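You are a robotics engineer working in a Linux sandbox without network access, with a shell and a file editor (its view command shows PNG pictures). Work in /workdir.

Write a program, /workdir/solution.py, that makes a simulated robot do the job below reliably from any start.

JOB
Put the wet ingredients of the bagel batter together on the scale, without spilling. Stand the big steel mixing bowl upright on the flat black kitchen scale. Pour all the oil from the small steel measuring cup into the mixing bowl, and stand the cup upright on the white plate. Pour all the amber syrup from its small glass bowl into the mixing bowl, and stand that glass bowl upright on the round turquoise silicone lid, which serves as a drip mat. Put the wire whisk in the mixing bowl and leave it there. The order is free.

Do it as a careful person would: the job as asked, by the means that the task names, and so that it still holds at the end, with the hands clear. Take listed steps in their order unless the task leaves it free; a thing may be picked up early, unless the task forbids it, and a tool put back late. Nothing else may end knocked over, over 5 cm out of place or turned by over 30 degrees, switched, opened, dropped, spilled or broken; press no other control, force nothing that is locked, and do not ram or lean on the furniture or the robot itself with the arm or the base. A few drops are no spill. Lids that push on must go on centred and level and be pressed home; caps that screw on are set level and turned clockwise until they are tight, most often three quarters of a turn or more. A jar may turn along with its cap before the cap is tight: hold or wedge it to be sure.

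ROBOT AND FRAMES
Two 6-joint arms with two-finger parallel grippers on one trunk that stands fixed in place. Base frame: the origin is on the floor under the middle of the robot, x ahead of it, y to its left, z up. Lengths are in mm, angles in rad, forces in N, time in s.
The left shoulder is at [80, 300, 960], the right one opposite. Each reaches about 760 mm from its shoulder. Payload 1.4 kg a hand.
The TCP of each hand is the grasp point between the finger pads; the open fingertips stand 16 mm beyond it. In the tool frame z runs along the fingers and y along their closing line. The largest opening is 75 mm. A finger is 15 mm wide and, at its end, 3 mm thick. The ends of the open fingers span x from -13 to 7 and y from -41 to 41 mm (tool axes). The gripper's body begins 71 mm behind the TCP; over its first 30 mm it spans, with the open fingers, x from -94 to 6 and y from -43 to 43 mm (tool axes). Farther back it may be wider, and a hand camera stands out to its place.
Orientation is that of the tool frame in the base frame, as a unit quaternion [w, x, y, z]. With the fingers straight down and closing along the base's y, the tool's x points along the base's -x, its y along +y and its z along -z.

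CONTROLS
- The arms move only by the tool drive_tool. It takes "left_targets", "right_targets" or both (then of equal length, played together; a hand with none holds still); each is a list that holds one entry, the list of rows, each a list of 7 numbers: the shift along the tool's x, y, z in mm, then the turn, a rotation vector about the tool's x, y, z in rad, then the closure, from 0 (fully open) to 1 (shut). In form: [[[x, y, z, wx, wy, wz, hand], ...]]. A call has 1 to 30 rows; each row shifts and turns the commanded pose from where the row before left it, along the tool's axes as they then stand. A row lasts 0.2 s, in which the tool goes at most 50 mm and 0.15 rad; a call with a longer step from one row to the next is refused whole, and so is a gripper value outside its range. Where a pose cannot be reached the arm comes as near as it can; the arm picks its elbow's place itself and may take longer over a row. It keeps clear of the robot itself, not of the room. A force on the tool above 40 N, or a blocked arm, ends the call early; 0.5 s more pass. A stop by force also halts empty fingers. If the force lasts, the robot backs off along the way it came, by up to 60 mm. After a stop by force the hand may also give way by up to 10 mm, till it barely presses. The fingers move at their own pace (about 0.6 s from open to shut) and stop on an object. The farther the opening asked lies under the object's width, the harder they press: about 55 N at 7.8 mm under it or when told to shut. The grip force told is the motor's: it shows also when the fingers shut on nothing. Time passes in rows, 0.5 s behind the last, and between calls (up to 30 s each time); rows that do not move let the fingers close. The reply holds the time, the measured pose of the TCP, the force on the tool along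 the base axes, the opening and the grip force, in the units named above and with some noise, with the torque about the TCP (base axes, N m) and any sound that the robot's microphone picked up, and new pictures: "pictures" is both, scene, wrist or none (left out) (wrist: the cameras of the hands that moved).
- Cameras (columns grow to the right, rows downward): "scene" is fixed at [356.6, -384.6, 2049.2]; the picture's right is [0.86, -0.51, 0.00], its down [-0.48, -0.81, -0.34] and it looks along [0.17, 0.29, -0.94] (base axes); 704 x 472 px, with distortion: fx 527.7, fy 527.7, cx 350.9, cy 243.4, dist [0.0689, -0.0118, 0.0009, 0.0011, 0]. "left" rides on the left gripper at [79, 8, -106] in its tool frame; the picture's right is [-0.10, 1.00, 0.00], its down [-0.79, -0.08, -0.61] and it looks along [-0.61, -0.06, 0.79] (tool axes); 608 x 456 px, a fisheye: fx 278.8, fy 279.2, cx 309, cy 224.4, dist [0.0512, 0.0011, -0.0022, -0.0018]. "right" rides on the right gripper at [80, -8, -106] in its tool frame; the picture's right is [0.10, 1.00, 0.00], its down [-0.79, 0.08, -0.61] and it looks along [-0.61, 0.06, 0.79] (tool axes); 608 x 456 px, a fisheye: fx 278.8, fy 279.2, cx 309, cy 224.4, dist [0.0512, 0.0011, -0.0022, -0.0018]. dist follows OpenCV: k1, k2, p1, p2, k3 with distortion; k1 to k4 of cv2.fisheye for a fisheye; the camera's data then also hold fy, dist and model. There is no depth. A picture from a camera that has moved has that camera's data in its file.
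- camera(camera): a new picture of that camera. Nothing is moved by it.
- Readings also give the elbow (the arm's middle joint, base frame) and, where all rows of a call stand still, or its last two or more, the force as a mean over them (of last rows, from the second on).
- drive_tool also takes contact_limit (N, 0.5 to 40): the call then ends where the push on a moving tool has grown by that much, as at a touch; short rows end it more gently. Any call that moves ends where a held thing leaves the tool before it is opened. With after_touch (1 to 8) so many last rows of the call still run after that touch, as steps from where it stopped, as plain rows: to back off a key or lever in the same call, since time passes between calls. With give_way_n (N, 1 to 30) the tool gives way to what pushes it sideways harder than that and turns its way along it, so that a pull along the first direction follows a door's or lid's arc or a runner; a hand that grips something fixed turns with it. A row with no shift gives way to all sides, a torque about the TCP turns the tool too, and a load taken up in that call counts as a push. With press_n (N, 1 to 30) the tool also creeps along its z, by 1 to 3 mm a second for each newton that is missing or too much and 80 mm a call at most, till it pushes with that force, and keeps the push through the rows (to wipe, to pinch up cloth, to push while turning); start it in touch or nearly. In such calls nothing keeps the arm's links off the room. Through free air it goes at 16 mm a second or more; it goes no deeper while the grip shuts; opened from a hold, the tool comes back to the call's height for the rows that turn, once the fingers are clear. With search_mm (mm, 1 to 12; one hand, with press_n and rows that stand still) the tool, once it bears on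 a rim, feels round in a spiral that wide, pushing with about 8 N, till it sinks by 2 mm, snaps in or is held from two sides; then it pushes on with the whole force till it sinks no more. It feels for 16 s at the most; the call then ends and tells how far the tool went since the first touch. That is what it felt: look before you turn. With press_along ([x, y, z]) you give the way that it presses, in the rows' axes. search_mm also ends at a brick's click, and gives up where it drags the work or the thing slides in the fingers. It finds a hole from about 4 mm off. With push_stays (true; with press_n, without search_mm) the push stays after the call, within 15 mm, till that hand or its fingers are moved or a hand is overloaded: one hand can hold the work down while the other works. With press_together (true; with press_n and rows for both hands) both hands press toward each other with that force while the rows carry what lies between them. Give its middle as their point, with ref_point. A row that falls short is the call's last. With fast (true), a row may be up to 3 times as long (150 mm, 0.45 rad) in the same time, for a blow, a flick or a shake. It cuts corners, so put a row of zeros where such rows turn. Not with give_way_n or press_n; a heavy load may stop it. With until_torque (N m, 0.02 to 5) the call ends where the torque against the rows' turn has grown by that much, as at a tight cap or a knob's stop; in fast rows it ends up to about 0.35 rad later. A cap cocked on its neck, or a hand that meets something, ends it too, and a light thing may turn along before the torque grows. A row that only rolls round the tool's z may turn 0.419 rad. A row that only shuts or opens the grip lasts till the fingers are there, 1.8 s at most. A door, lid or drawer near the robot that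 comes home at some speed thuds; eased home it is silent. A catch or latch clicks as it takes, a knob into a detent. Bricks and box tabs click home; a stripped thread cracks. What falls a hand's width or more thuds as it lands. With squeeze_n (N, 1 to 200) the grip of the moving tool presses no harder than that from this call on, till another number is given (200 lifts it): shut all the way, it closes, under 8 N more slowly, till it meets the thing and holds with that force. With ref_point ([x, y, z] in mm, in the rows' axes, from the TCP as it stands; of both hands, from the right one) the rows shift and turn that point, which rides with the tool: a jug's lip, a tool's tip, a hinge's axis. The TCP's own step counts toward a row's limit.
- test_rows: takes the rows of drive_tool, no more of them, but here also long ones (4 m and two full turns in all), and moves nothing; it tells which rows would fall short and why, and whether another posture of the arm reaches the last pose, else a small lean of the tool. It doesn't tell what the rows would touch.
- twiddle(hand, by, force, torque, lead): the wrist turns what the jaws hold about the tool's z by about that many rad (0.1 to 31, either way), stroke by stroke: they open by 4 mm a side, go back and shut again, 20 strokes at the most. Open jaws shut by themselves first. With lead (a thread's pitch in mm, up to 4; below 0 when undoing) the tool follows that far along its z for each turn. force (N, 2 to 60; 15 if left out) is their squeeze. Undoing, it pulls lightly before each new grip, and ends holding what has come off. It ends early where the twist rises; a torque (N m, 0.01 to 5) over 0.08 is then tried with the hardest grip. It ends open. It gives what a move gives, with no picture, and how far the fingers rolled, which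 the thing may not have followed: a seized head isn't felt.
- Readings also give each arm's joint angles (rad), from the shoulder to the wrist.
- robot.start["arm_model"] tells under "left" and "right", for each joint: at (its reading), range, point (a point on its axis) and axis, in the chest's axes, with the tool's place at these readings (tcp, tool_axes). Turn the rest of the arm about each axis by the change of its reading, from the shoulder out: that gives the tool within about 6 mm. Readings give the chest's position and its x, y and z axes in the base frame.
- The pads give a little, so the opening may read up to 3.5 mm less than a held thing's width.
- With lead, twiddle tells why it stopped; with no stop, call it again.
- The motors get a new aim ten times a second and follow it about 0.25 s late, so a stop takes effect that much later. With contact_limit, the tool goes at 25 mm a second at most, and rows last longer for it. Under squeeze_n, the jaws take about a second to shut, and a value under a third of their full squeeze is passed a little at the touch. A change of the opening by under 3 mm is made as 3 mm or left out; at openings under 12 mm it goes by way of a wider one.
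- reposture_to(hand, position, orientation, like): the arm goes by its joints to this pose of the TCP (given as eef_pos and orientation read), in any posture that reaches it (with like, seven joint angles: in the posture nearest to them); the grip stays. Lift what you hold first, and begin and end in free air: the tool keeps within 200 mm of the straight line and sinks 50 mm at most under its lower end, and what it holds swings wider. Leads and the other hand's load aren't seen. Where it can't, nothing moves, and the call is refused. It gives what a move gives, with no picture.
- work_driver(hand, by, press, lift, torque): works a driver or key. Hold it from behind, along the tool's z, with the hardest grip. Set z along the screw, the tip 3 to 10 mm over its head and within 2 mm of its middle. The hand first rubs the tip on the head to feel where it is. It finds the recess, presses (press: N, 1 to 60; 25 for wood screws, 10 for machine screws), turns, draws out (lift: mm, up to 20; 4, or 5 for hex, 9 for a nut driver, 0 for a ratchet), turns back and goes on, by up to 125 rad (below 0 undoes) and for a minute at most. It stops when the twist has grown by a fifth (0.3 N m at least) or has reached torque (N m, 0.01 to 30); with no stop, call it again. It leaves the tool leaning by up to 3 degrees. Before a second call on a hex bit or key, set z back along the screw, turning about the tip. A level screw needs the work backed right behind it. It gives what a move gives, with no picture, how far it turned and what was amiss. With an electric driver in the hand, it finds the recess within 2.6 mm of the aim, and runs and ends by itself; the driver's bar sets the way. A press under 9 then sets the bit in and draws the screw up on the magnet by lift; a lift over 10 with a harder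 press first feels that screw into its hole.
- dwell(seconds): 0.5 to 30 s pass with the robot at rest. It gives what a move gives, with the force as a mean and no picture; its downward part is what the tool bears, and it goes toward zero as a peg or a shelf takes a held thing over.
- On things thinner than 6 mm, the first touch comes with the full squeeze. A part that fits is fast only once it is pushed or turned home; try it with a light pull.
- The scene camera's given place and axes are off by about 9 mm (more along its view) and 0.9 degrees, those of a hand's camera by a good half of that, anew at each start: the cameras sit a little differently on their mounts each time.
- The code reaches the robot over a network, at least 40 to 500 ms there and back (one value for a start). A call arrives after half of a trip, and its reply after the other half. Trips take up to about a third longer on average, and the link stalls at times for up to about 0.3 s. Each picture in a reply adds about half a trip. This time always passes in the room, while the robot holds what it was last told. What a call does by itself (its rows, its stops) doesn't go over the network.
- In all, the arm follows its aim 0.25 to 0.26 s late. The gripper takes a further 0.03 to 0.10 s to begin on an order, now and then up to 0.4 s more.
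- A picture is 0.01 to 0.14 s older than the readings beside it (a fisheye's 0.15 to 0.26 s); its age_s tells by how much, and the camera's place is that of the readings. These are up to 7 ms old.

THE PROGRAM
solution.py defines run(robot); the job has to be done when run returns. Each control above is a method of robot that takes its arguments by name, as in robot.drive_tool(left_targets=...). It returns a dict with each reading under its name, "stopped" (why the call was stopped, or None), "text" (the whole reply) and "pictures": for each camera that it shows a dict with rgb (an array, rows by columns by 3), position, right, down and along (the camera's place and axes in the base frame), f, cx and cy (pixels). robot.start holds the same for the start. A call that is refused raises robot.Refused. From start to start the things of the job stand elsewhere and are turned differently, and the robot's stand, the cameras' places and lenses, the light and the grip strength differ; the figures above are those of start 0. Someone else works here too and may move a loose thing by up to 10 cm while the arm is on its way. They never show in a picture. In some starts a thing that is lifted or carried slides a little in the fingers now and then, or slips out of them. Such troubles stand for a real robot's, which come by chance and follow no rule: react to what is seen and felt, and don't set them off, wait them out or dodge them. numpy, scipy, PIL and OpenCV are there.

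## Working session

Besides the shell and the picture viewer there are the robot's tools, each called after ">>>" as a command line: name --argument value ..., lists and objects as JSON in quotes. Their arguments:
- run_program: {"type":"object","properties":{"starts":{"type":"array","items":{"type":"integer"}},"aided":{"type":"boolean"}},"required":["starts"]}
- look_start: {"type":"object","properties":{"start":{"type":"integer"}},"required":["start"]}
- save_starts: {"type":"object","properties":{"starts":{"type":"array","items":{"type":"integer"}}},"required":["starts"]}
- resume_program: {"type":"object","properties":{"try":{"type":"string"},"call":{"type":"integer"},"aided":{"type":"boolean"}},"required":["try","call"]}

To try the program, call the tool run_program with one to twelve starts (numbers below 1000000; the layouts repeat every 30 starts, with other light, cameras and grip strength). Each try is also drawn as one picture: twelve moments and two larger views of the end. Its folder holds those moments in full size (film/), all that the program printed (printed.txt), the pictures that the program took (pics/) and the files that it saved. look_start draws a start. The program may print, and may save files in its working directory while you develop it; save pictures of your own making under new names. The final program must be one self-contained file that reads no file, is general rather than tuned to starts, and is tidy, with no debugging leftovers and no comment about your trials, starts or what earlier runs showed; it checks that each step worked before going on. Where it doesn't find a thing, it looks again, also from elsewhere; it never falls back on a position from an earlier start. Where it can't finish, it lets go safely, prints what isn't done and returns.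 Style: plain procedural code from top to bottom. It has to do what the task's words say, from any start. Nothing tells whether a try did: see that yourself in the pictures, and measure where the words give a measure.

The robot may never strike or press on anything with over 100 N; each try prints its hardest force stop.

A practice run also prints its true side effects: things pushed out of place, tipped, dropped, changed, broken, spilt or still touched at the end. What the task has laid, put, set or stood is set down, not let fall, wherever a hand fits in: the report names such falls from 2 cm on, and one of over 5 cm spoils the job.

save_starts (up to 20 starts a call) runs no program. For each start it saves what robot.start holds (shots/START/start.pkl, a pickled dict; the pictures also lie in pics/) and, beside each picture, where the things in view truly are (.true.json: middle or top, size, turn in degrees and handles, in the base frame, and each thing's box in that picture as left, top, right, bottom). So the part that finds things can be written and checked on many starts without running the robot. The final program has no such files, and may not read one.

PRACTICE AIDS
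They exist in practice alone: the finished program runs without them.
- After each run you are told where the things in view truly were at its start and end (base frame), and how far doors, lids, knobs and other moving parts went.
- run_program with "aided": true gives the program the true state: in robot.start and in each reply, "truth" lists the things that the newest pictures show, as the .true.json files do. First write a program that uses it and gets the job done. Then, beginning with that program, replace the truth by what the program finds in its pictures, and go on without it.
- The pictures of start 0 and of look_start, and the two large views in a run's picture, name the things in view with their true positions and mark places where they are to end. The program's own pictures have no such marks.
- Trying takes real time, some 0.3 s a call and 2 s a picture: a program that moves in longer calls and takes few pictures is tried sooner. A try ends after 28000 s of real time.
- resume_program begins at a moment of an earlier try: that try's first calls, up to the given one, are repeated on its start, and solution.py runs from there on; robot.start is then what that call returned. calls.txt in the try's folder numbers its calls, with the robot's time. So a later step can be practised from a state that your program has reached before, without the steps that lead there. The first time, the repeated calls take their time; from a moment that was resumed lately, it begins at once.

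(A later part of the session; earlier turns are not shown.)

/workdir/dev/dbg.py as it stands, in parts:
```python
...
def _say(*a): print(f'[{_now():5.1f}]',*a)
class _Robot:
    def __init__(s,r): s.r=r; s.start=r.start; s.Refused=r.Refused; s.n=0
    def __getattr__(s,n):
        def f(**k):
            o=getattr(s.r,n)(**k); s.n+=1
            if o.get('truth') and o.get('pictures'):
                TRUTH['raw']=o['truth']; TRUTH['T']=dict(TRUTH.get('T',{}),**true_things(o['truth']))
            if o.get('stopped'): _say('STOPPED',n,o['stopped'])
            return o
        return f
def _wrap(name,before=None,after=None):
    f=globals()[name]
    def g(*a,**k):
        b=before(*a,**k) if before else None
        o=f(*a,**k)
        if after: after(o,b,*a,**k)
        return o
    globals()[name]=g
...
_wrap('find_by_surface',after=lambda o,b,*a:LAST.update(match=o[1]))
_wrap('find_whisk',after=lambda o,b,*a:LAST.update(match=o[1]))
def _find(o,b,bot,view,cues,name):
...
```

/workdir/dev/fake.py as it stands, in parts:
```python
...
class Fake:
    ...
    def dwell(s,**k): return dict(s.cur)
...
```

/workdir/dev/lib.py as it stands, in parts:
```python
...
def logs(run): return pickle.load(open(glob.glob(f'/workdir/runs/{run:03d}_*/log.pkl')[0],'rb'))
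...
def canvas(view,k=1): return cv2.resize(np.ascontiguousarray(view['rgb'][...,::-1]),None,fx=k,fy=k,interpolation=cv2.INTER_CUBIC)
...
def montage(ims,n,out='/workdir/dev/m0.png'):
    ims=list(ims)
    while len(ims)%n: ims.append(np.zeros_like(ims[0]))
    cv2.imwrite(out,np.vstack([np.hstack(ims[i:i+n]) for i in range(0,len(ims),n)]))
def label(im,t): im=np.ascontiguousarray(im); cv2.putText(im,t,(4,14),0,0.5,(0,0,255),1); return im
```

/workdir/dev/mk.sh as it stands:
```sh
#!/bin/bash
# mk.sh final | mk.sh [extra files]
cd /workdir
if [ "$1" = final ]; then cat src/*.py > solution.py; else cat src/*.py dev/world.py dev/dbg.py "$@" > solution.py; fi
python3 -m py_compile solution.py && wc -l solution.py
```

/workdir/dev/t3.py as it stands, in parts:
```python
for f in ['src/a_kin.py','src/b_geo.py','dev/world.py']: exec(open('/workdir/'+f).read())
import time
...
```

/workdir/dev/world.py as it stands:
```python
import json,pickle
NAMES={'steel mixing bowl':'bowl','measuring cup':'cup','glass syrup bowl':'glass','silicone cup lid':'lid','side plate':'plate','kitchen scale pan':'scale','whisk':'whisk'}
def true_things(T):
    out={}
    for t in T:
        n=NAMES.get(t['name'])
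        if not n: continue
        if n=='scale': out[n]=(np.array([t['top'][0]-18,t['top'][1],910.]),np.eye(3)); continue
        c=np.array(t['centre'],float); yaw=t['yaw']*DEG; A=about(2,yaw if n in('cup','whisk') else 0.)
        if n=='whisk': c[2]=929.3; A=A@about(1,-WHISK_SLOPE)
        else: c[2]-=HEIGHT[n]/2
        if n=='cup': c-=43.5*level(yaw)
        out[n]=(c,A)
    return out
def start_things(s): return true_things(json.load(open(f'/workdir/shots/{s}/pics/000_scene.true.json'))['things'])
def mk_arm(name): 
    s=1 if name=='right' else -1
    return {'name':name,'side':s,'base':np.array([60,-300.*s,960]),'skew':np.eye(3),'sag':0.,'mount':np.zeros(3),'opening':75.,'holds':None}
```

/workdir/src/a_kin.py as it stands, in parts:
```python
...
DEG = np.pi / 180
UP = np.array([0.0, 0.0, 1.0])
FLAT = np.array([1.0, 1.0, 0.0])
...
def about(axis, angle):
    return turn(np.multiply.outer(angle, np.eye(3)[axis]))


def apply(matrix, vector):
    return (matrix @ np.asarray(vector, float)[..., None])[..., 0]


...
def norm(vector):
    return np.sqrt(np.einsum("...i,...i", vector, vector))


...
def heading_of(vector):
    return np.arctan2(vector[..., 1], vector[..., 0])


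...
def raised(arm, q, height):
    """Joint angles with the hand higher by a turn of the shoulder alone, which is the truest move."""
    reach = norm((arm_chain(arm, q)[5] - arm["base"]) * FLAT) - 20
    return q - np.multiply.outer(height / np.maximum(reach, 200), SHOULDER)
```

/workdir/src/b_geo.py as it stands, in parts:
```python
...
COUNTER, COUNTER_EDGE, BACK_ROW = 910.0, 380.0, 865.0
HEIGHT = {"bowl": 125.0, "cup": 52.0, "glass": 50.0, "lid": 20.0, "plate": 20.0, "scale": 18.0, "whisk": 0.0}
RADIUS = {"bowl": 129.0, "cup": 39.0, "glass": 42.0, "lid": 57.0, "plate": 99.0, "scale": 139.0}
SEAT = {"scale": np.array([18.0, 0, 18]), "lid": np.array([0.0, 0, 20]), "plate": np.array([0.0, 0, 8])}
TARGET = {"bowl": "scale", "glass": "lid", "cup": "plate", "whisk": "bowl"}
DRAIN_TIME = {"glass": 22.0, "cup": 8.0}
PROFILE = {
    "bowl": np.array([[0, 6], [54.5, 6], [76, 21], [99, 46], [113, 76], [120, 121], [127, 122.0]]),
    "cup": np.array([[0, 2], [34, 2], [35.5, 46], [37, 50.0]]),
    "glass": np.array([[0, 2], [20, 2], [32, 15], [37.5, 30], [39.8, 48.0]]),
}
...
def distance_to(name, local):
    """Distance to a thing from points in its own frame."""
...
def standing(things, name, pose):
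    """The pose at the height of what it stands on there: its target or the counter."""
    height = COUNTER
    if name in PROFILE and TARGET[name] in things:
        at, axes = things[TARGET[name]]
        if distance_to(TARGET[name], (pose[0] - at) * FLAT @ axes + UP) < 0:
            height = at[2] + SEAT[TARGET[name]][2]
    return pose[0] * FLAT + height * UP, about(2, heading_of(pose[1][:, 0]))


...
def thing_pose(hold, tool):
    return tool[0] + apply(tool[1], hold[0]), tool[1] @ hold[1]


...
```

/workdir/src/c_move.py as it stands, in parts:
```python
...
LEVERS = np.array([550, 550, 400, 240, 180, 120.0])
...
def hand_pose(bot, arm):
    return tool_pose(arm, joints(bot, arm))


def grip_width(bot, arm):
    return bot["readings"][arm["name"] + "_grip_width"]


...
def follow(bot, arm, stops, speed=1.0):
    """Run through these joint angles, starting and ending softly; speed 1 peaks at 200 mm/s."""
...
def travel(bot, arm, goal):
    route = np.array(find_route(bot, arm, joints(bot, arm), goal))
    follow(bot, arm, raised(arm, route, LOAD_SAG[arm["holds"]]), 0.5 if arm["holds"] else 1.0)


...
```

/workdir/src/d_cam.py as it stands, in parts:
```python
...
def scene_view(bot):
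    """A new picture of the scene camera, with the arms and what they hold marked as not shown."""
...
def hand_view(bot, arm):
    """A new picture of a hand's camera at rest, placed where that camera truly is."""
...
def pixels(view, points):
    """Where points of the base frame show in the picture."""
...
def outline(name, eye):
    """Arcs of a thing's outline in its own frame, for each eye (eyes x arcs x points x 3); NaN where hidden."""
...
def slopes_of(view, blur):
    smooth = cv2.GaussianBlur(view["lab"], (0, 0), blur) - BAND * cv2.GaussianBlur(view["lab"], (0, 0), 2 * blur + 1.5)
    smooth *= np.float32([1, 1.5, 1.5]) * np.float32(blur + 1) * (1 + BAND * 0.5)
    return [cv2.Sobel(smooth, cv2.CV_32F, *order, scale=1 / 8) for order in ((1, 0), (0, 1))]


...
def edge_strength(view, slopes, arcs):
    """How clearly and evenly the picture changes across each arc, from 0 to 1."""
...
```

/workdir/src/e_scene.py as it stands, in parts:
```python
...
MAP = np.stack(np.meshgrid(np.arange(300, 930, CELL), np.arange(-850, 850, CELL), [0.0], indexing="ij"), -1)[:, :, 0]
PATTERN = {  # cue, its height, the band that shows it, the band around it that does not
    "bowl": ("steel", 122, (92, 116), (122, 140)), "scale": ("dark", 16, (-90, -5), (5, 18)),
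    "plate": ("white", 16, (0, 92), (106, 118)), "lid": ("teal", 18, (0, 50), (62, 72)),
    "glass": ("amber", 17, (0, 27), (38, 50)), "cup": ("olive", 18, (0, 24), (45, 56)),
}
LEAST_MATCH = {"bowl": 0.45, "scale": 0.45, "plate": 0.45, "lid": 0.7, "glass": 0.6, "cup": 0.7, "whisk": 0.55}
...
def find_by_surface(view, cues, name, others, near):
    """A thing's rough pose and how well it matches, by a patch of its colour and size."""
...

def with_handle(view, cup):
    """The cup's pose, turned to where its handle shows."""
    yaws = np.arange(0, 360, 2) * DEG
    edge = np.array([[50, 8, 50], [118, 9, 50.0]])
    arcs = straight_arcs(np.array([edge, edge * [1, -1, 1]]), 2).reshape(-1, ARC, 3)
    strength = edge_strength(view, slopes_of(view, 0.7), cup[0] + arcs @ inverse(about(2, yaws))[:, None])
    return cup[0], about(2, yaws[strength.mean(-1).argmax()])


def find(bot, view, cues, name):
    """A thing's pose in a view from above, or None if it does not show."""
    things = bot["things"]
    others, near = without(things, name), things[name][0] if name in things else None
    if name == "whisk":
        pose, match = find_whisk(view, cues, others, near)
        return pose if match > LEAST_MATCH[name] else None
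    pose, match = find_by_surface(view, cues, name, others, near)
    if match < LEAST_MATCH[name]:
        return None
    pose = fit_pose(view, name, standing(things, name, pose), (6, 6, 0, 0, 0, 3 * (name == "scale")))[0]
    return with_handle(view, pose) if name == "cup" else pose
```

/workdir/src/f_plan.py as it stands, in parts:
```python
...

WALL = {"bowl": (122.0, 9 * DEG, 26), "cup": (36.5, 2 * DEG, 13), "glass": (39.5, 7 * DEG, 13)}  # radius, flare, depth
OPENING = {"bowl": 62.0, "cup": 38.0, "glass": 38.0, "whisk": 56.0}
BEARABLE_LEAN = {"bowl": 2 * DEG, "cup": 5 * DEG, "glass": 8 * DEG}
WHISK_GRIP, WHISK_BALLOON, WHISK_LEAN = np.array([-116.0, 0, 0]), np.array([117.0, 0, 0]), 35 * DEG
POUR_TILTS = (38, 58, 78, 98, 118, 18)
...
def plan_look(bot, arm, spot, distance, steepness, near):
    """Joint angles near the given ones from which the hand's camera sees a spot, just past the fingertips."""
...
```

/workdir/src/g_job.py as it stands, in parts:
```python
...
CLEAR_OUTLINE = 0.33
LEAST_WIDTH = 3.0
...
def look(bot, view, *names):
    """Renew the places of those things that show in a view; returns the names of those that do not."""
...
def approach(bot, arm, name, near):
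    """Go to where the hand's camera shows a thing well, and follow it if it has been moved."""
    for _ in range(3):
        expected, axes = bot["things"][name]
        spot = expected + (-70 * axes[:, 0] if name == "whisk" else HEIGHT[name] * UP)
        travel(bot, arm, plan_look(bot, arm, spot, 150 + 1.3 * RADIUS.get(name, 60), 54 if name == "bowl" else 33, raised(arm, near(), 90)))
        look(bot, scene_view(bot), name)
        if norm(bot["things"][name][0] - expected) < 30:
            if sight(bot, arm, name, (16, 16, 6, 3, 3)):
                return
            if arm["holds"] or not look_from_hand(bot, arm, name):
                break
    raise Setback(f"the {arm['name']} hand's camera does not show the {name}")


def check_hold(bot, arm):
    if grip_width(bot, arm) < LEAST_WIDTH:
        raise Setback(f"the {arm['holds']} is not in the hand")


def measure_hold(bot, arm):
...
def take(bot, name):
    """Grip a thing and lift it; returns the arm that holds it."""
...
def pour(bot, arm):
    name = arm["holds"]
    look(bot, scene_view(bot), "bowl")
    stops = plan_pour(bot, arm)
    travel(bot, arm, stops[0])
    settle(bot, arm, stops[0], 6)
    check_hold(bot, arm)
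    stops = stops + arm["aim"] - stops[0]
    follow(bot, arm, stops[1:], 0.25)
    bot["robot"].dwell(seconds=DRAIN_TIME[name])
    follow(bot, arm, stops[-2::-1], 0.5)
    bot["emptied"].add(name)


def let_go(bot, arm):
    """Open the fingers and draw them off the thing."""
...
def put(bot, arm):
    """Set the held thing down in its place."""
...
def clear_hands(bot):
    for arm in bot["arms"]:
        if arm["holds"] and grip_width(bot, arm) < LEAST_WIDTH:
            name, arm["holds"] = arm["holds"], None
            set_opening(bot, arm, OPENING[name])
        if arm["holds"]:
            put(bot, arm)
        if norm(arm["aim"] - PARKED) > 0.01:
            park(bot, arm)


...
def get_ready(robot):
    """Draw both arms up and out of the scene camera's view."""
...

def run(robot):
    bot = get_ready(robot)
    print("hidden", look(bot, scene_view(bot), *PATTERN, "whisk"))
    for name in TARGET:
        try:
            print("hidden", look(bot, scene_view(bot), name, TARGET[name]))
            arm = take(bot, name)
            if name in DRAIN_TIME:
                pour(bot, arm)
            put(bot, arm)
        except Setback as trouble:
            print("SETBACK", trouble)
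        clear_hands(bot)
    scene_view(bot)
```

```bash
cd /workdir; cat runs/010_start19/printed.txt | head -30 | cut -c1-260; grep -n -A22 "^def pinch" runs/010_start19/solution.py | head -60; grep -n -i "opening" runs/010_start19/solution.py | head -30
python3 - <<'E'
import cv2,numpy as np
a=[cv2.imread(f'/workdir/runs/013_start19/pics/{n}_right.png') for n in ('022','035')]
f=cv2.imread('/workdir/runs/013_start19/film/03_80s.png'); print(f.shape)
f=cv2.resize(f,(608,456))
cv2.imwrite('/workdir/dev/m0.png',np.hstack(a+[f]))
E
```

```text
choose bowl 55.0 1.0 36.0 24.020570640675345
pre right t 17.0 p [ 434.3 -517.3 1077. ] lag [-0.9 -0.6  0.9] [-0.1 -0.  -0.1] F [-0.3, -0.4, 0.4] w 50.0 0.1
at right t 21.0 p [ 434.2 -517.4 1018. ] lag [-0.5 -0.1  3.3] [-0.4 -0.4  0.3] F [-0.3, -0.3, 1.6] w 50.0 0.0
    bowl at bowl {'at': array([ 500., -418.,  910.]), 'yaw': 1.6929693744344996, 'tilt': 0, 'c': [500.0, -418.0, 972.0]}
shut right t 23.0 p [ 431.6 -518.3 1014.9] lag [-3.1 -1.   0.2] [-0.6  0.5  0.1] F [-2.0, 1.0, 0.5] w 16.0 59.5
    bowl shut bowl {'at': array([ 510., -417.,  906.]), 'yaw': 1.6231562043547265, 'tilt': 2, 'c': [510.0, -417.0, 974.0]}
lift right t 32.0 p [ 430.7 -517.7 1067.8] lag [-10.   -0.2 -31.8] [ 0.6  5.9 -0.3] F [0.3, -0.8, -4.5] w 16.0 59.8
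    bowl lift bowl {'at': array([ 509., -416.,  956.]), 'yaw': 1.6231562043547265, 'tilt': 3, 'c': [509.0, -416.0, 1027.0]}
choose bowl 70.0 1.0 36.0 23.86170827018919
down right t 46.8 p [ 586.2 -175.3 1032.7] lag [ -9.4  -5.  -35. ] [-4.1  6.3  0.7] F [4.8, 2.5, -0.8] w 16.0 60.0
down right t 49.4 p [ 586.4 -175.2 1032.1] lag [ -9.2  -4.9 -29.6] [-3.8  5.8  0.7] F [5.0, 2.9, -0.2] w 16.0 59.3
down right t 52.0 p [ 587.  -175.4 1031. ] lag [ -8.6  -5.1 -24.7] [-3.6  5.   0.7] F [5.0, 1.9, 0.0] w 16.0 60.3
down right t 54.6 p [ 587.3 -175.2 1030.2] lag [ -8.3  -4.9 -19.5] [-3.2  4.2  0.6] F [5.1, 1.9, 1.1] w 16.0 60.2
down right t 57.2 p [ 589.8 -174.2 1028.4] lag [ -5.8  -3.9 -15.3] [-2.6  3.1  0.6] F [4.8, 2.0, 1.3] w 15.6 60.0
down right t 59.8 p [ 590.9 -174.2 1024.6] lag [ -4.7  -3.9 -13.1] [-2.5  2.8  0.5] F [3.4, 1.9, 2.0] w 15.2 60.0
down right t 62.4 p [ 592.2 -173.5 1022.3] lag [-3.4 -3.2 -9.4] [-1.9  1.9  0.4] F [3.3, 1.2, 1.7] w 15.2 59.8
down right t 65.0 p [ 593.4 -173.1 1020.7] lag [-2.2 -2.8 -5. ] [-1.5  1.2  0.3] F [3.7, 0.9, 1.8] w 15.2 60.1
    bowl down bowl {'at': array([649., -58., 905.]), 'yaw': 1.8675022996339325, 'tilt': 11, 'c': [649.0, -58.0, 998.0]}
open right t 68.4 p [ 595.6 -171.4 1033.1] lag [-0.  -1.1 -4.6] [-0.5  0.6 -0.2] F [-0.3, -0.1, -1.3] w 50.4 0.0
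    bowl open bowl {'at': array([657., -55., 928.]), 'yaw': 1.7976891295541595, 'tilt': 0, 'c': [657.0, -55.0, 990.0]}
    bowl left bowl {'at': array([657., -55., 928.]), 'yaw': 1.7976891295541595, 'tilt': 0, 'c': [657.0, -55.0, 990.0]}
choose glass 95.0 1.0 33.0 19.96066667391521
pre right t 76.9 p [ 703.2 -245.8 1007.8] lag [-0.3 -0.5  6.9] [ 0.2 -0.7 -0. ] F [-6.2, -0.1, -1.0] w 35.2 0.0
at right t 85.6 p [ 702.7 -246.9  956.5] lag [ 1.3 -1.4 -6.8] [-0.   0.5 -0.2] F [5.2, -0.3, 0.7] w 35.2 0.1
    glass at glass {'at': array([ 704., -206.,  910.]), 'yaw': 0.017453292519943295, 'tilt': 0, 'c': [704.0, -206.0, 935.0]}
shut right t 87.6 p [ 703.2 -245.5  958.7] lag [ 1.8 -0.  -4.6] [0.1 0.2 0.2] F [-2.3, -0.5, -0.4] w 7.6 60.3
    glass shut glass {'at': array([ 702., -207.,  908.]), 'yaw': 0.17453292519943295, 'tilt': 6, 'c': [702.0, -207.0, 937.0]}
lift right t 91.3 p [ 704.5 -245.3 1006.4] lag [-1.7 -0.8 -5.3] [-0.1  1.   0.2] F [2.4, 0.4, 0.3] w 7.6 59.9
    glass lift glass {'at': array([ 703., -208.,  955.]), 'yaw': 0.17453292519943295, 'tilt': 5, 'c': [703.0, -208.0, 984.0]}
tilt 20 right t 103.9 p [ 655.6 -143.4 1072.3] lag [-1.4 -3.1 -4.1] [0.1 1.2 0.2] F [0.0, -1.0, -0.4] w 7.6 60.1
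216:def pinch_pose(name, at, azimuth, side, dip, depth):
217-    """Tool poses that pinch a vessel's wall.
218-
219-    The azimuth points from the pinch to the vessel's middle. The fingers run along the wall,
220-    one way or the other by `side`, dip by `dip` and end `depth` under the rim.
221-    """
222-    radius, flare = WALL[name]
223-    inward, dip = level(azimuth), np.asarray(dip, float)[..., None]
224-    down = inward * np.sin(flare) - UP * np.cos(flare)
225-    along = np.asarray(side)[..., None] * np.cross(inward, UP)
226-    z = np.cos(dip) * along + np.sin(dip) * down
227-    x = np.cos(dip) * down - np.sin(dip) * along
228-    tip = at + UP * HEIGHT[name] - radius * inward + depth * (down + 0.45 * along / np.tan(dip))
229-    return tip - 16 * z, np.stack([x, np.cross(z, x), z], -1)
230-
231-
232-def grid(*values):
233-    """All combinations of the values, as one array for each."""
234-    return np.array(list(itertools.product(*values)), float).T
235-
236-
237-# ---------------------------------------------------------------- motion
238-# bot holds the robot, its last readings, each hand's commanded pose and grip, and the things.
131:def finger_balls(opening):
134:    return np.array([[x, s * (opening / 2 + y), z, r] for s in (1, -1) for x, y, z, r in balls], float)
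197:def assess(hand, position, axes, things, opening, touching=(), load=None):
209:        front = finger_balls(opening) if load is None else np.vstack([finger_balls(opening), load])
240:FULL_OPENING = 75.0
252:def opening_of(bot, hand):
276:def set_opening(bot, hand, opening, rows=4, **options):
277:    bot["grip"][hand] = float(np.clip(1 - opening / FULL_OPENING, 0, 1))
365:        room = assess(hand, *path, bot["things"], opening_of(bot, hand), touching, load)[1]
414:def choose(bot,hand,name,at,dips,depth,opening,lift,sides=(1,-1)):
417:    s,r=assess(hand,p,R,T,opening,[name]); s2,r2=assess(hand,p+UP*lift,R,T,opening,[name])
420:def pick(bot,hand,name,g,opening,lift):
421:    set_opening(bot,hand,opening,1)
424:    set_opening(bot,hand,0,5); rep(bot,hand,'shut'); shot(bot,hand,name+' shut',name)
426:def put(bot,hand,name,g,opening,lift):
431:    set_opening(bot,hand,opening); rep(bot,hand,'open'); shot(bot,hand,name+' open',name)
(400, 640, 3)
```

View /workdir/dev/m0.png

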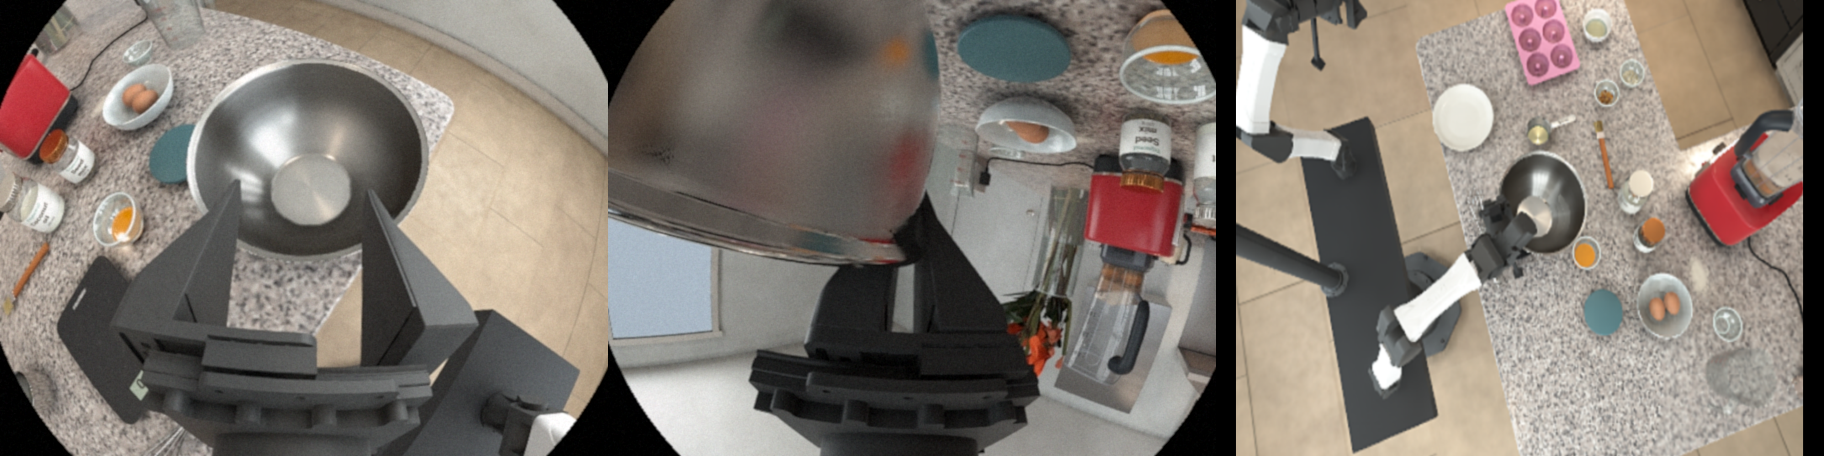

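```bash
cd /workdir; sed -i 's|^def logs(run): .*|def logs(run,s="*"): return pickle.load(open(glob.glob(f"/workdir/runs/{run:03d}_start{s}/log.pkl")[0],"rb"))|' dev/lib.py
cat > dev/fits.py <<'E'
exec(open('/workdir/dev/lib.py').read())
def arcs_at(view,name,pose):
    at,axes=pose
    return outline(name,apply(axes.T,view['position']-at)[None])[0]@axes.T+at
def showfit(e,pose=None):
    v=e['view']; im=canvas(v)
    for P,col in ((e['guess'],(255,0,0)),(pose or e['pose'],(0,0,255))):
        for u,w in pixels(v,arcs_at(v,e['name'],P)).reshape(-1,2):
            if abs(u)<2000 and abs(w)<2000: cv2.circle(im,(int(round(u)),int(round(w))),1,col,-1)
    return label(im,f"{e['t']:.0f} {e['name']} {e['score']:.2f}")
if __name__=='__main__':
    L=[e for e in logs(int(sys.argv[1]),sys.argv[2]) if e['kind']=='fit']
    if sys.argv[3:]: L=[min(L,key=lambda e:abs(e['t']-float(t))) for t in sys.argv[3:]]
    montage([showfit(e) for e in L],min(3,len(L)))
E
python3 dev/fits.py 13 5 334 342 206.6
```

```text
(no output)
```

View /workdir/dev/m0.png

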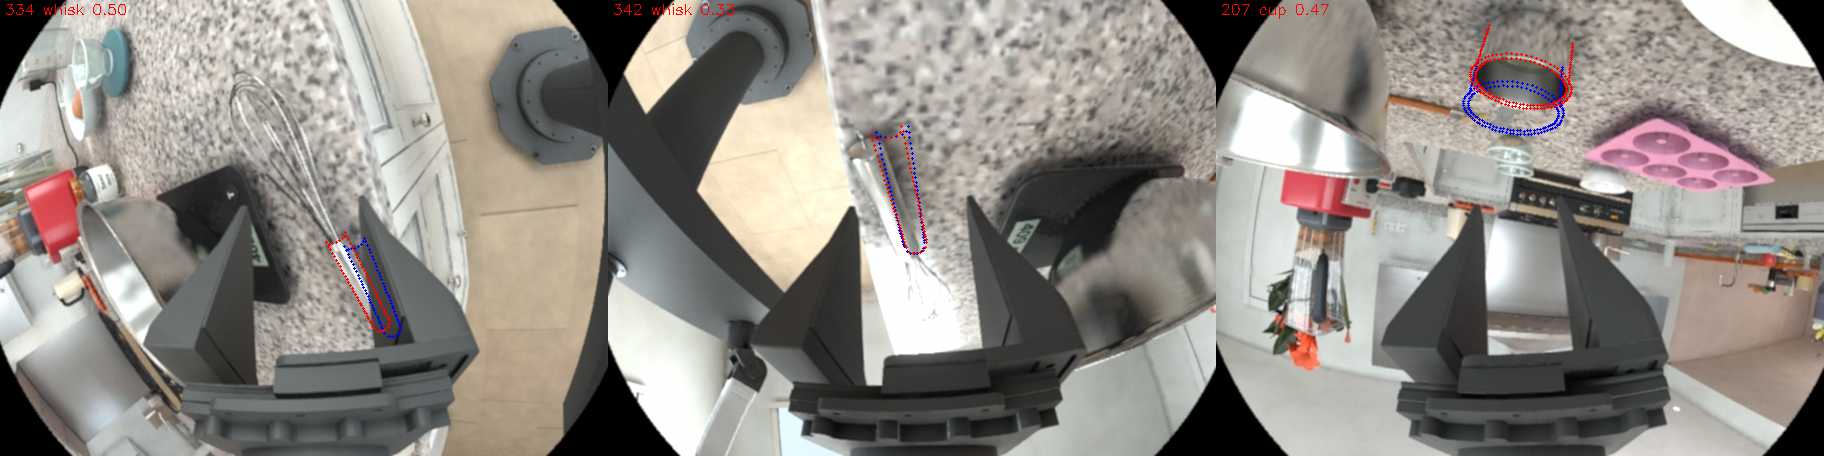

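```bash
cd /workdir; python3 - <<'E'
import re
def sub(f,a,b):
    s=open(f).read(); assert a in s,(f,a); open(f,'w').write(s.replace(a,b))
sub('src/f_plan.py','"bowl": (122.0, 9 * DEG, 26)','"bowl": (123.0, 21 * DEG, 26)')
sub('src/f_plan.py','np.array([-116.0, 0, 0])','np.array([-106.0, 0, 0])')
s=open('src/e_scene.py').read()
i=s.index('def with_handle')
s=s[:i]+'''def find_by_rim(view, name, things):
    """An emptied vessel shows no colour, so its rim is sought near its last place."""
    cells = MAP[norm((MAP - things[name][0]) * FLAT) < 130]
    at = standing(things, name, (cells, things[name][1]))[0]
    rim = outline(name, view["position"] - things[name][0][None])
    strength = edge_strength(view, slopes_of(view, 1.0), at[:, None, None] + rim).mean(-1)
    return (at[strength.argmax()], things[name][1]), strength.max()


'''+s[i:]
s=s.replace('''    pose, match = find_by_surface(view, cues, name, others, near)
    if match < LEAST_MATCH[name]:
        return None
''','''    pose, match = find_by_surface(view, cues, name, others, near)
    if name in bot["emptied"] and match < LEAST_MATCH[name]:
        pose, match = find_by_rim(view, name, things)
        if match < CLEAR_OUTLINE:
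            return None
    elif match < LEAST_MATCH[name]:
        return None
''')
open('src/e_scene.py','w').write(s)
sub('src/b_geo.py','''    height = COUNTER
    if name in PROFILE and TARGET[name] in things:
        at, axes = things[TARGET[name]]
        if distance_to(TARGET[name], (pose[0] - at) * FLAT @ axes + UP) < 0:
            height = at[2] + SEAT[TARGET[name]][2]
    return pose[0] * FLAT + height * UP, about(2, heading_of(pose[1][:, 0]))
''','''    place = pose[0] * FLAT + COUNTER * UP
    if name in PROFILE and TARGET[name] in things:
        at, axes = things[TARGET[name]]
        place[..., 2] += SEAT[TARGET[name]][2] * (distance_to(TARGET[name], (place - at) @ axes + UP) < 0)
    return place, about(2, heading_of(pose[1][:, 0]))
''')
s=open('src/g_job.py').read()
s=s.replace('''        spot = expected + (-70 * axes[:, 0] if name == "whisk" else HEIGHT[name] * UP)
        travel(bot, arm, plan_look(bot, arm, spot, 150 + 1.3 * RADIUS.get(name, 60), 54 if name == "bowl" else 33, raised(arm, near(), 90)))
''','''        q = raised(arm, near(), 110 if name == "whisk" else 90)
        if name != "whisk":
            q = plan_look(bot, arm, expected + HEIGHT[name] * UP, 150 + 1.3 * RADIUS[name], 54 if name == "bowl" else 33, q)
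        travel(bot, arm, q)
''').replace("expected, axes = bot","expected = bot").replace('expected = bot["things"][name]\n','expected = bot["things"][name][0]\n')
s=s.replace('''    check_hold(bot, arm)
    view, tool = hand_view(bot, arm), hand_pose(bot, arm)
    if arm["holds"] == "bowl":
        return
''','''    check_hold(bot, arm)
    if arm["holds"] == "bowl":
        return
    view, tool = hand_view(bot, arm), hand_pose(bot, arm)
''')
s=s.replace('''    follow(bot, arm, stops[1:], 0.25)
    bot["robot"].dwell(seconds=DRAIN_TIME[name])
    follow(bot, arm, stops[-2::-1], 0.5)
    bot["emptied"].add(name)
''','''    try:
        follow(bot, arm, stops[1:], 0.25)
        bot["readings"] = bot["robot"].dwell(seconds=DRAIN_TIME[name])
        bot["emptied"].add(name)
    finally:
        follow(bot, arm, stops[norm((stops - arm["aim"]) * LEVERS).argmin()::-1], 0.5)
''')
s=s.replace('''        if arm["holds"] and grip_width(bot, arm) < LEAST_WIDTH:
            name, arm["holds"] = arm["holds"], None
''','''        if arm["holds"] and grip_width(bot, arm) < LEAST_WIDTH:
            name, arm["holds"] = arm["holds"], None
            bot["things"][name] = standing(bot["things"], name, thing_pose(arm["hold"], hand_pose(bot, arm)))
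''')
i=s.index('def run(robot)')
s=s[:i]+'''def run(robot):
    bot = get_ready(robot)
    print("hidden", look(bot, scene_view(bot), *PATTERN, "whisk"))
    for name in TARGET:
        for _ in range(3):
            try:
                arm = take(bot, name)
                if name in DRAIN_TIME and name not in bot["emptied"]:
                    pour(bot, arm)
                put(bot, arm)
                clear_hands(bot)
                break
            except Setback as trouble:
                print("SETBACK", trouble)
                clear_hands(bot)
            finally:
                print("hidden", look(bot, scene_view(bot), *PATTERN, "whisk"))
'''
open('src/g_job.py','w').write(s)
sub('dev/dbg.py',"_wrap('find_whisk'","_wrap('find_by_rim',after=lambda o,b,*a:_say('    rim',round(o[1],2)))\n_wrap('find_whisk'")
sub('dev/dbg.py',"TRUTH['raw']=o['truth'];","_moved(o['truth']); TRUTH['raw']=o['truth'];")
sub('dev/dbg.py',"class _Robot:","""def _moved(raw):
    held=[a['holds'] for a in BOT[0]['arms']] if BOT[0] else []
    for n,p in true_things(raw).items():
        o=TRUTH.get('T',{}).get(n)
        if o is not None and n not in held and norm(p[0]-o[0])>4: _say('  ** TRUE MOVE',n,(p[0]-o[0]).round(),'to',p[0].round(),_tiltof(raw,n))
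def _tiltof(raw,name):
    for t in raw:
        if NAMES.get(t['name'])==name: return {k:v for k,v in t.items() if k not in('name','box','size','handles','centre','top')}
class _Robot:""")
E
dev/mk.sh
```

```text
1243 solution.py
```

>>> run_program --starts '[0,1,4,5,6,7,8,9,10,11,12,13]' --aided true

```text
start 0: the program ran to its end; ended at 411 s after 154 calls; force stops 0; side effects: none; picture: runs/014_start0/film.png
truly, at the start (base frame, mm): steel mixing bowl middle [493.0, -361.0, 972.0], turned -171.0 degrees; kitchen scale pan top [628.0, -60.0, 928.0], turned -90.0 degrees; measuring cup middle [732.0, 160.0, 936.0], turned 0.0 degrees; side plate middle [476.0, 341.0, 920.0], turned 171.0 degrees; glass syrup bowl middle [777.0, -215.0, 935.0], turned 97.0 degrees; silicone cup lid middle [720.0, -350.0, 920.0], turned -90.0 degrees; whisk middle [420.0, 20.0, 937.0], turned -95.0 degrees; baking unit top drawer middle [609.0, 250.0, 723.0], slid to 0.0 (shut 0.0, open 380.0)
truly, at the end (base frame, mm): steel mixing bowl middle [650.0, -42.0, 990.0], turned -103.0 degrees; kitchen scale pan top [628.0, -60.0, 928.0], turned -90.0 degrees; measuring cup middle [524.0, 338.0, 942.0], turned -4.0 degrees; side plate middle [476.0, 341.0, 920.0], turned 171.0 degrees; glass syrup bowl middle [718.0, -355.0, 955.0], turned 98.0 degrees; silicone cup lid middle [721.0, -350.0, 920.0], turned -90.0 degrees; whisk middle [644.0, 13.0, 1025.0], turned -87.0 degrees
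truly, parts that move: baking unit top drawer slides from 0 (shut) to 380 (open) mm: 0 at the start, 0 to 0 on the way, 0 at the end; kitchen scale tare button slides from 0 (shut) to 2 (open) mm: -0 at the start, -0 to -0 on the way, -0 at the end
ed [ 1. -1.  0.]
[335.1]   find radi scale match 0.53 edge 0.45 at [609. -63. 910.] err [-1. -3.  0.] moved [ 1. -0.  0.]
[335.1]   find radi plate match 0.50 edge 0.70 at [479. 341. 910.] err [3. 0. 0.] moved [1. 0. 0.]
[335.1]   find radi lid match 0.65 NONE
[335.1]     rim 0.75
[335.1]   find radi glass match 0.00 edge 0.79 at [ 714. -359.  930.] err [-4. -4.  0.] moved [0. 0. 0.]
[335.1]     rim 0.5
[335.1]   find radi cup match 0.15 edge 0.49 at [484. 340. 918.] err [ 3. -1.  2.] moved [ 6. -1.  0.]
[335.1]   find radi whisk match 0.70 edge 0.49 at [418.  26. 929.] err [-2.  6.  0.] moved [5. 8. 0.]
hidden ['lid']
[335.1] TAKE whisk call 119
[335.1] GRIP whisk left -1 [ 0. -0.  8. 54.]
[350.3]   find radi whisk match 0.65 edge 0.49 at [415.   8. 929.] err [ -5. -12.   0.] moved [ -3. -18.   0.]
[354.6]   sight whisk True 0.52 shift [ 4. 11.  0.] skew [-1.6 -2.9  2.4] sag -0.9 err [-1. -0.  0.]
[358.7]   settle 1 calls, off [ 0.5 -0.2 -1.5] 0.3 deg
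[359.7]   sight whisk True 0.41 shift [ 2. -1.  0.] skew [-1.6 -2.8  2.4] sag -1.3 err [ 1. -1.  0.]
[367.4]   settle 6 calls, off [-0.1 -0.2  0.5] 0.4 deg
[375.9]   lower 6 calls, left 10.7 lag 20.7
[381.8]   hold whisk 0.50 width 19.7 change [ 0. -3.  1.] [ 0. -1. -1.] err before [ 3.  0. 61.] after [ 5.  0. 60.] tilt 3->3 {'yaw': -93.0, 'tilt': 4, 'foot_top_z': [966.0, 1026.0]}
[381.8] PUT left call 141
[383.2]   hold whisk 0.51 width 19.7 change [0. 0. 0.] [-0. -0.  0.] err before [ 6.  0. 60.] after [ 6. -0. 60.] tilt 3->2 {'yaw': -93.0, 'tilt': 4, 'foot_top_z': [966.0, 1026.0]}
[395.3]   settle 1 calls, off [ 0.1  0.2 -1.9] 0.4 deg
[400.6]   lower 4 calls, left -1.5 lag -2.1
[400.6] LET_GO left call 149
[405.1] PARK left call 151
[410.9]   ** TRUE MOVE whisk [231. -10.   0.] to [644.  13. 929.] {'yaw': -87.0, 'tilt': 56, 'foot_top_z': [906.0, 1144.0]}
[410.9]   find radi bowl match 0.72 edge 0.65 at [657. -37. 928.] err [7. 5. 0.] moved [-0.  0.  0.]
[410.9]   find radi scale match 0.53 edge 0.43 at [614. -53. 910.] err [4. 7. 0.] moved [-2. -0.  0.]
[410.9]   find radi plate match 0.51 edge 0.70 at [486. 351. 910.] err [10. 10.  0.] moved [ 0. -0.  0.]
[410.9]   find radi lid match 0.65 NONE
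[410.9]     rim 0.76
[410.9]   find radi glass match 0.00 edge 0.79 at [ 721. -349.  930.] err [3. 6. 0.] moved [-0. -0.  0.]
[410.9]     rim 0.5
[410.9]   find radi cup match 0.20 edge 0.49 at [490. 350. 918.] err [10.  9.  2.] moved [-0. -0.  0.]
[410.9]   find radi whisk match 0.44 NONE
hidden ['lid', 'whisk']

start 1: the program ran to its end; ended at 435 s after 166 calls; force stops 0; side effects: whisk on the floor; picture: runs/014_start1/film.png
truly, at the start (base frame, mm): steel mixing bowl middle [485.0, -458.0, 972.0], turned -5.0 degrees; kitchen scale pan top [628.0, -160.0, 928.0], turned -90.0 degrees; measuring cup middle [732.0, 60.0, 936.0], turned 0.0 degrees; side plate middle [506.0, 142.0, 920.0], turned -172.0 degrees; glass syrup bowl middle [796.0, -257.0, 935.0], turned -153.0 degrees; silicone cup lid middle [734.0, -445.0, 920.0], turned -4.0 degrees; whisk middle [440.0, -150.0, 937.0], turned 90.0 degrees; baking unit top drawer middle [609.0, 150.0, 723.0], slid to 0.0 (shut 0.0, open 380.0); bowl cupboard drawer middle [609.0, -475.0, 734.0], slid to 0.0 (shut 0.0, open 380.0)
truly, at the end (base frame, mm): steel mixing bowl middle [639.0, -120.0, 990.0], turned -2.0 degrees; kitchen scale pan top [628.0, -160.0, 928.0], turned -90.0 degrees; measuring cup middle [520.0, 109.0, 942.0], turned -74.0 degrees; side plate middle [506.0, 142.0, 920.0], turned -172.0 degrees; glass syrup bowl middle [737.0, -439.0, 955.0], turned -146.0 degrees; silicone cup lid middle [735.0, -445.0, 920.0], turned -4.0 degrees; whisk middle [364.0, 63.0, 27.0], turned 50.0 degrees
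truly, parts that move: baking unit top drawer slides from 0 (shut) to 380 (open) mm: 0 at the start, 0 to 0 on the way, 0 at the end; bowl cupboard drawer slides from 0 (shut) to 380 (open) mm: 0 at the start, 0 to 0 on the way, 0 at the end; kitchen scale tare button slides from 0 (shut) to 2 (open) mm: -0 at the start, -0 to -0 on the way, -0 at the end
moved [0. 1. 0.]
[358.1]   find radi lid match 0.74 edge 0.56 at [ 740. -441.  910.] err [5. 4. 0.] moved [-0. -0.  0.]
[358.1]     rim 0.64
[358.1]   find radi glass match 0.00 edge 0.69 at [ 743. -435.  930.] err [6. 4. 0.] moved [ 0. -0.  0.]
[358.1]     rim 0.42
[358.1]   find radi cup match 0.08 edge 0.43 at [514. 155. 918.] err [6. 4. 2.] moved [4. 6. 0.]
[358.1]   find radi whisk match 0.87 edge 0.43 at [ 444. -160.  929.] err [  4. -10.   0.] moved [0. 1. 0.]
hidden ['scale']
[358.1] TAKE whisk call 138
[358.1] GRIP whisk right -1 [ 0. -0. 23. -8.]
[373.4]   find radi whisk match 0.94 edge 0.43 at [ 444. -148.  929.] err [4. 2. 0.] moved [ 0. 12.  0.]
[378.3]   sight whisk True 0.46 shift [-6.  1.  0.] skew [-2.4 -1.4  1. ] sag -14.3 err [-2.  3.  0.]
[381.0]   settle 0 calls, off [ 0.2 -1.7  3.2] 0.4 deg
[381.0]   ** TRUE MOVE whisk [-13. -81.   0.] to [ 427. -231.  929.] {'yaw': 90.0, 'tilt': 0, 'foot_top_z': [910.0, 963.0]}
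[381.9]   sight whisk True 0.34 shift [-15.  -8.   0.] skew [-2.4 -1.4  1. ] sag -14.1 err [-4. 76.  0.]
[385.3]   settle 2 calls, off [ 0.   0.5 -0.9] 0.1 deg
[388.9]   lower 2 calls, left 22.1 lag 21.1
[394.8]   hold whisk 0.25 width 19.2 change [0. 0. 0.] [0. 0. 0.] err before [ 3. 74. 64.] after [ 3. 74. 64.] tilt 4->4 {'yaw': 85.0, 'tilt': 1, 'foot_top_z': [962.0, 1018.0]}
[394.8] PUT right call 151
[396.2]   hold whisk 0.25 width 19.2 change [0. 0. 0.] [0. 0. 0.] err before [ 3. 74. 64.] after [ 3. 74. 64.] tilt 4->4 {'yaw': 85.0, 'tilt': 1, 'foot_top_z': [962.0, 1018.0]}
[417.9]   settle 2 calls, off [ 1.1 -1.3 -0.2] 0.5 deg
[423.4]   lower 4 calls, left 0.6 lag 7.7
[423.4] LET_GO right call 161
[427.9] PARK right call 163
[434.7]   ** TRUE MOVE whisk [-44. 293.   0.] to [364.  63. 929.] {'yaw': 50.0, 'tilt': 0, 'foot_top_z': [0.0, 53.0]}
[434.7]   find radi bowl match 0.78 edge 0.67 at [ 623. -119.  928.] err [-16.   1.   0.] moved [ 0. -0.  0.]
[434.7]   find radi scale match 0.17 NONE
[434.7]   find radi plate match 0.71 edge 0.72 at [489. 141. 910.] err [-17.  -1.   0.] moved [-0.  0.  0.]
[434.7]   find radi lid match 0.74 edge 0.56 at [ 719. -448.  910.] err [-16.  -3.   0.] moved [-0.  0.  0.]
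[434.7]     rim 0.65
[434.7]   find radi glass match 0.00 edge 0.69 at [ 722. -442.  930.] err [-15.  -3.   0.] moved [-0.  0.  0.]
[434.7]     rim 0.43
[434.7]   find radi cup match 0.02 edge 0.43 at [493. 147. 918.] err [-15.  -3.   2.] moved [0. 0. 0.]
[434.7]   find radi whisk match 0.42 NONE
hidden ['scale', 'whisk']

start 4: the program ran to its end; ended at 472 s after 207 calls; force stops 0; side effects: none; picture: runs/014_start4/film.png
truly, at the start (base frame, mm): steel mixing bowl middle [510.0, -220.0, 972.0], turned -90.0 degrees; kitchen scale pan top [628.0, 40.0, 928.0], turned -90.0 degrees; measuring cup middle [732.0, 260.0, 936.0], turned 0.0 degrees; side plate middle [480.0, 415.0, 920.0], turned -82.0 degrees; glass syrup bowl middle [788.0, -106.0, 935.0], turned 5.0 degrees; silicone cup lid middle [715.0, -274.0, 920.0], turned -8.0 degrees; whisk middle [440.0, 50.0, 937.0], turned 90.0 degrees; baking unit top drawer middle [609.0, 350.0, 723.0], slid to 0.0 (shut 0.0, open 380.0); bowl cupboard drawer middle [609.0, -275.0, 734.0], slid to 0.0 (shut 0.0, open 380.0); kitchen scale tare button middle [524.0, -15.0, 929.0], slid to -0.0 (shut 0.0, open 2.0); kitchen scale middle [610.0, 40.0, 919.0], turned -90.0 degrees
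truly, at the end (base frame, mm): steel mixing bowl middle [626.0, 40.0, 990.0], turned -86.0 degrees; kitchen scale pan top [628.0, 40.0, 928.0], turned -90.0 degrees; measuring cup middle [498.0, 445.0, 942.0], turned 52.0 degrees; side plate middle [480.0, 415.0, 920.0], turned -82.0 degrees; glass syrup bowl middle [711.0, -280.0, 955.0], turned 12.0 degrees; silicone cup lid middle [715.0, -274.0, 920.0], turned -8.0 degrees; whisk middle [647.0, -16.0, 1025.0], turned 91.0 degrees
truly, parts that move: baking unit top drawer slides from 0 (shut) to 380 (open) mm: 0 at the start, 0 to 0 on the way, 0 at the end; bowl cupboard drawer slides from 0 (shut) to 380 (open) mm: 0 at the start, 0 to 0 on the way, 0 at the end; kitchen scale tare button slides from 0 (shut) to 2 (open) mm: -0 at the start, -0 to -0 on the way, -0 at the end

[399.6]   find radi bowl match 0.75 edge 0.63 at [634.  39. 928.] err [ 7. -2.  0.] moved [ 1. -2.  0.]
[399.6]   find radi scale match 0.19 NONE
[399.6]   find radi plate match 0.52 edge 0.67 at [478. 418. 910.] err [-2.  3.  0.] moved [-1. -1.  0.]
[399.6]   find radi lid match 0.65 NONE
[399.6]     rim 0.72
[399.6]   find radi glass match 0.00 edge 0.74 at [ 717. -291.  930.] err [  6. -11.   0.] moved [-0. -0.  0.]
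[399.6]     rim 0.41
[399.6]   find radi cup match 0.21 edge 0.40 at [471. 415. 918.] err [-1.  4.  2.] moved [-10.  -5.   0.]
[399.6]   find radi whisk match 0.92 edge 0.40 at [438.  38. 929.] err [ -2. -12.   0.] moved [  1. -12.   0.]
hidden ['scale', 'lid']
[399.6] TAKE whisk call 168
[399.6] GRIP whisk right -1 [ -6.   1. -27. -15.]
[415.0]   find radi whisk match 0.69 edge 0.40 at [434.  59. 929.] err [-6.  9.  0.] moved [-4. 21.  0.]
[418.6]   sight whisk True 0.50 shift [12. -3.  0.] skew [ 0.6 -0.1  1.6] sag 2.2 err [5. 6. 0.]
[422.1]   settle 1 calls, off [-0.5 -0.3 -2.5] 0.3 deg
[423.0]   sight whisk True 0.53 shift [-2.  1.  0.] skew [ 0.6 -0.3  1.6] sag 0.9 err [3. 7. 0.]
[424.8]   settle 1 calls, off [1.4 0.6 1. ] 0.3 deg
[431.9]   lower 6 calls, left 8.1 lag 22.5
[437.1]   hold whisk 0.50 width 19.9 change [ 0.  0. -1.] [ 0.  1. -0.] err before [ 2.  4. 61.] after [ 2.  4. 62.] tilt 3->4 {'yaw': 90.0, 'tilt': 2, 'foot_top_z': [969.0, 1027.0]}
[437.1] PUT right call 185
[438.3]   hold whisk 0.51 width 19.9 change [-0. -0. -1.] [ 0.  1. -0.] err before [ 2.  4. 62.] after [ 2.  4. 63.] tilt 4->5 {'yaw': 90.0, 'tilt': 2, 'foot_top_z': [969.0, 1027.0]}
[454.4]   settle 6 calls, off [ 0.  -0.2 -0.8] 0.1 deg
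[463.1]   lower 8 calls, left 3.0 lag 18.8
[463.1] LET_GO right call 202
[467.2] PARK right call 204
[472.4]   ** TRUE MOVE whisk [214. -59.   0.] to [647. -16. 929.] {'yaw': 91.0, 'tilt': 61, 'foot_top_z': [907.0, 1143.0]}
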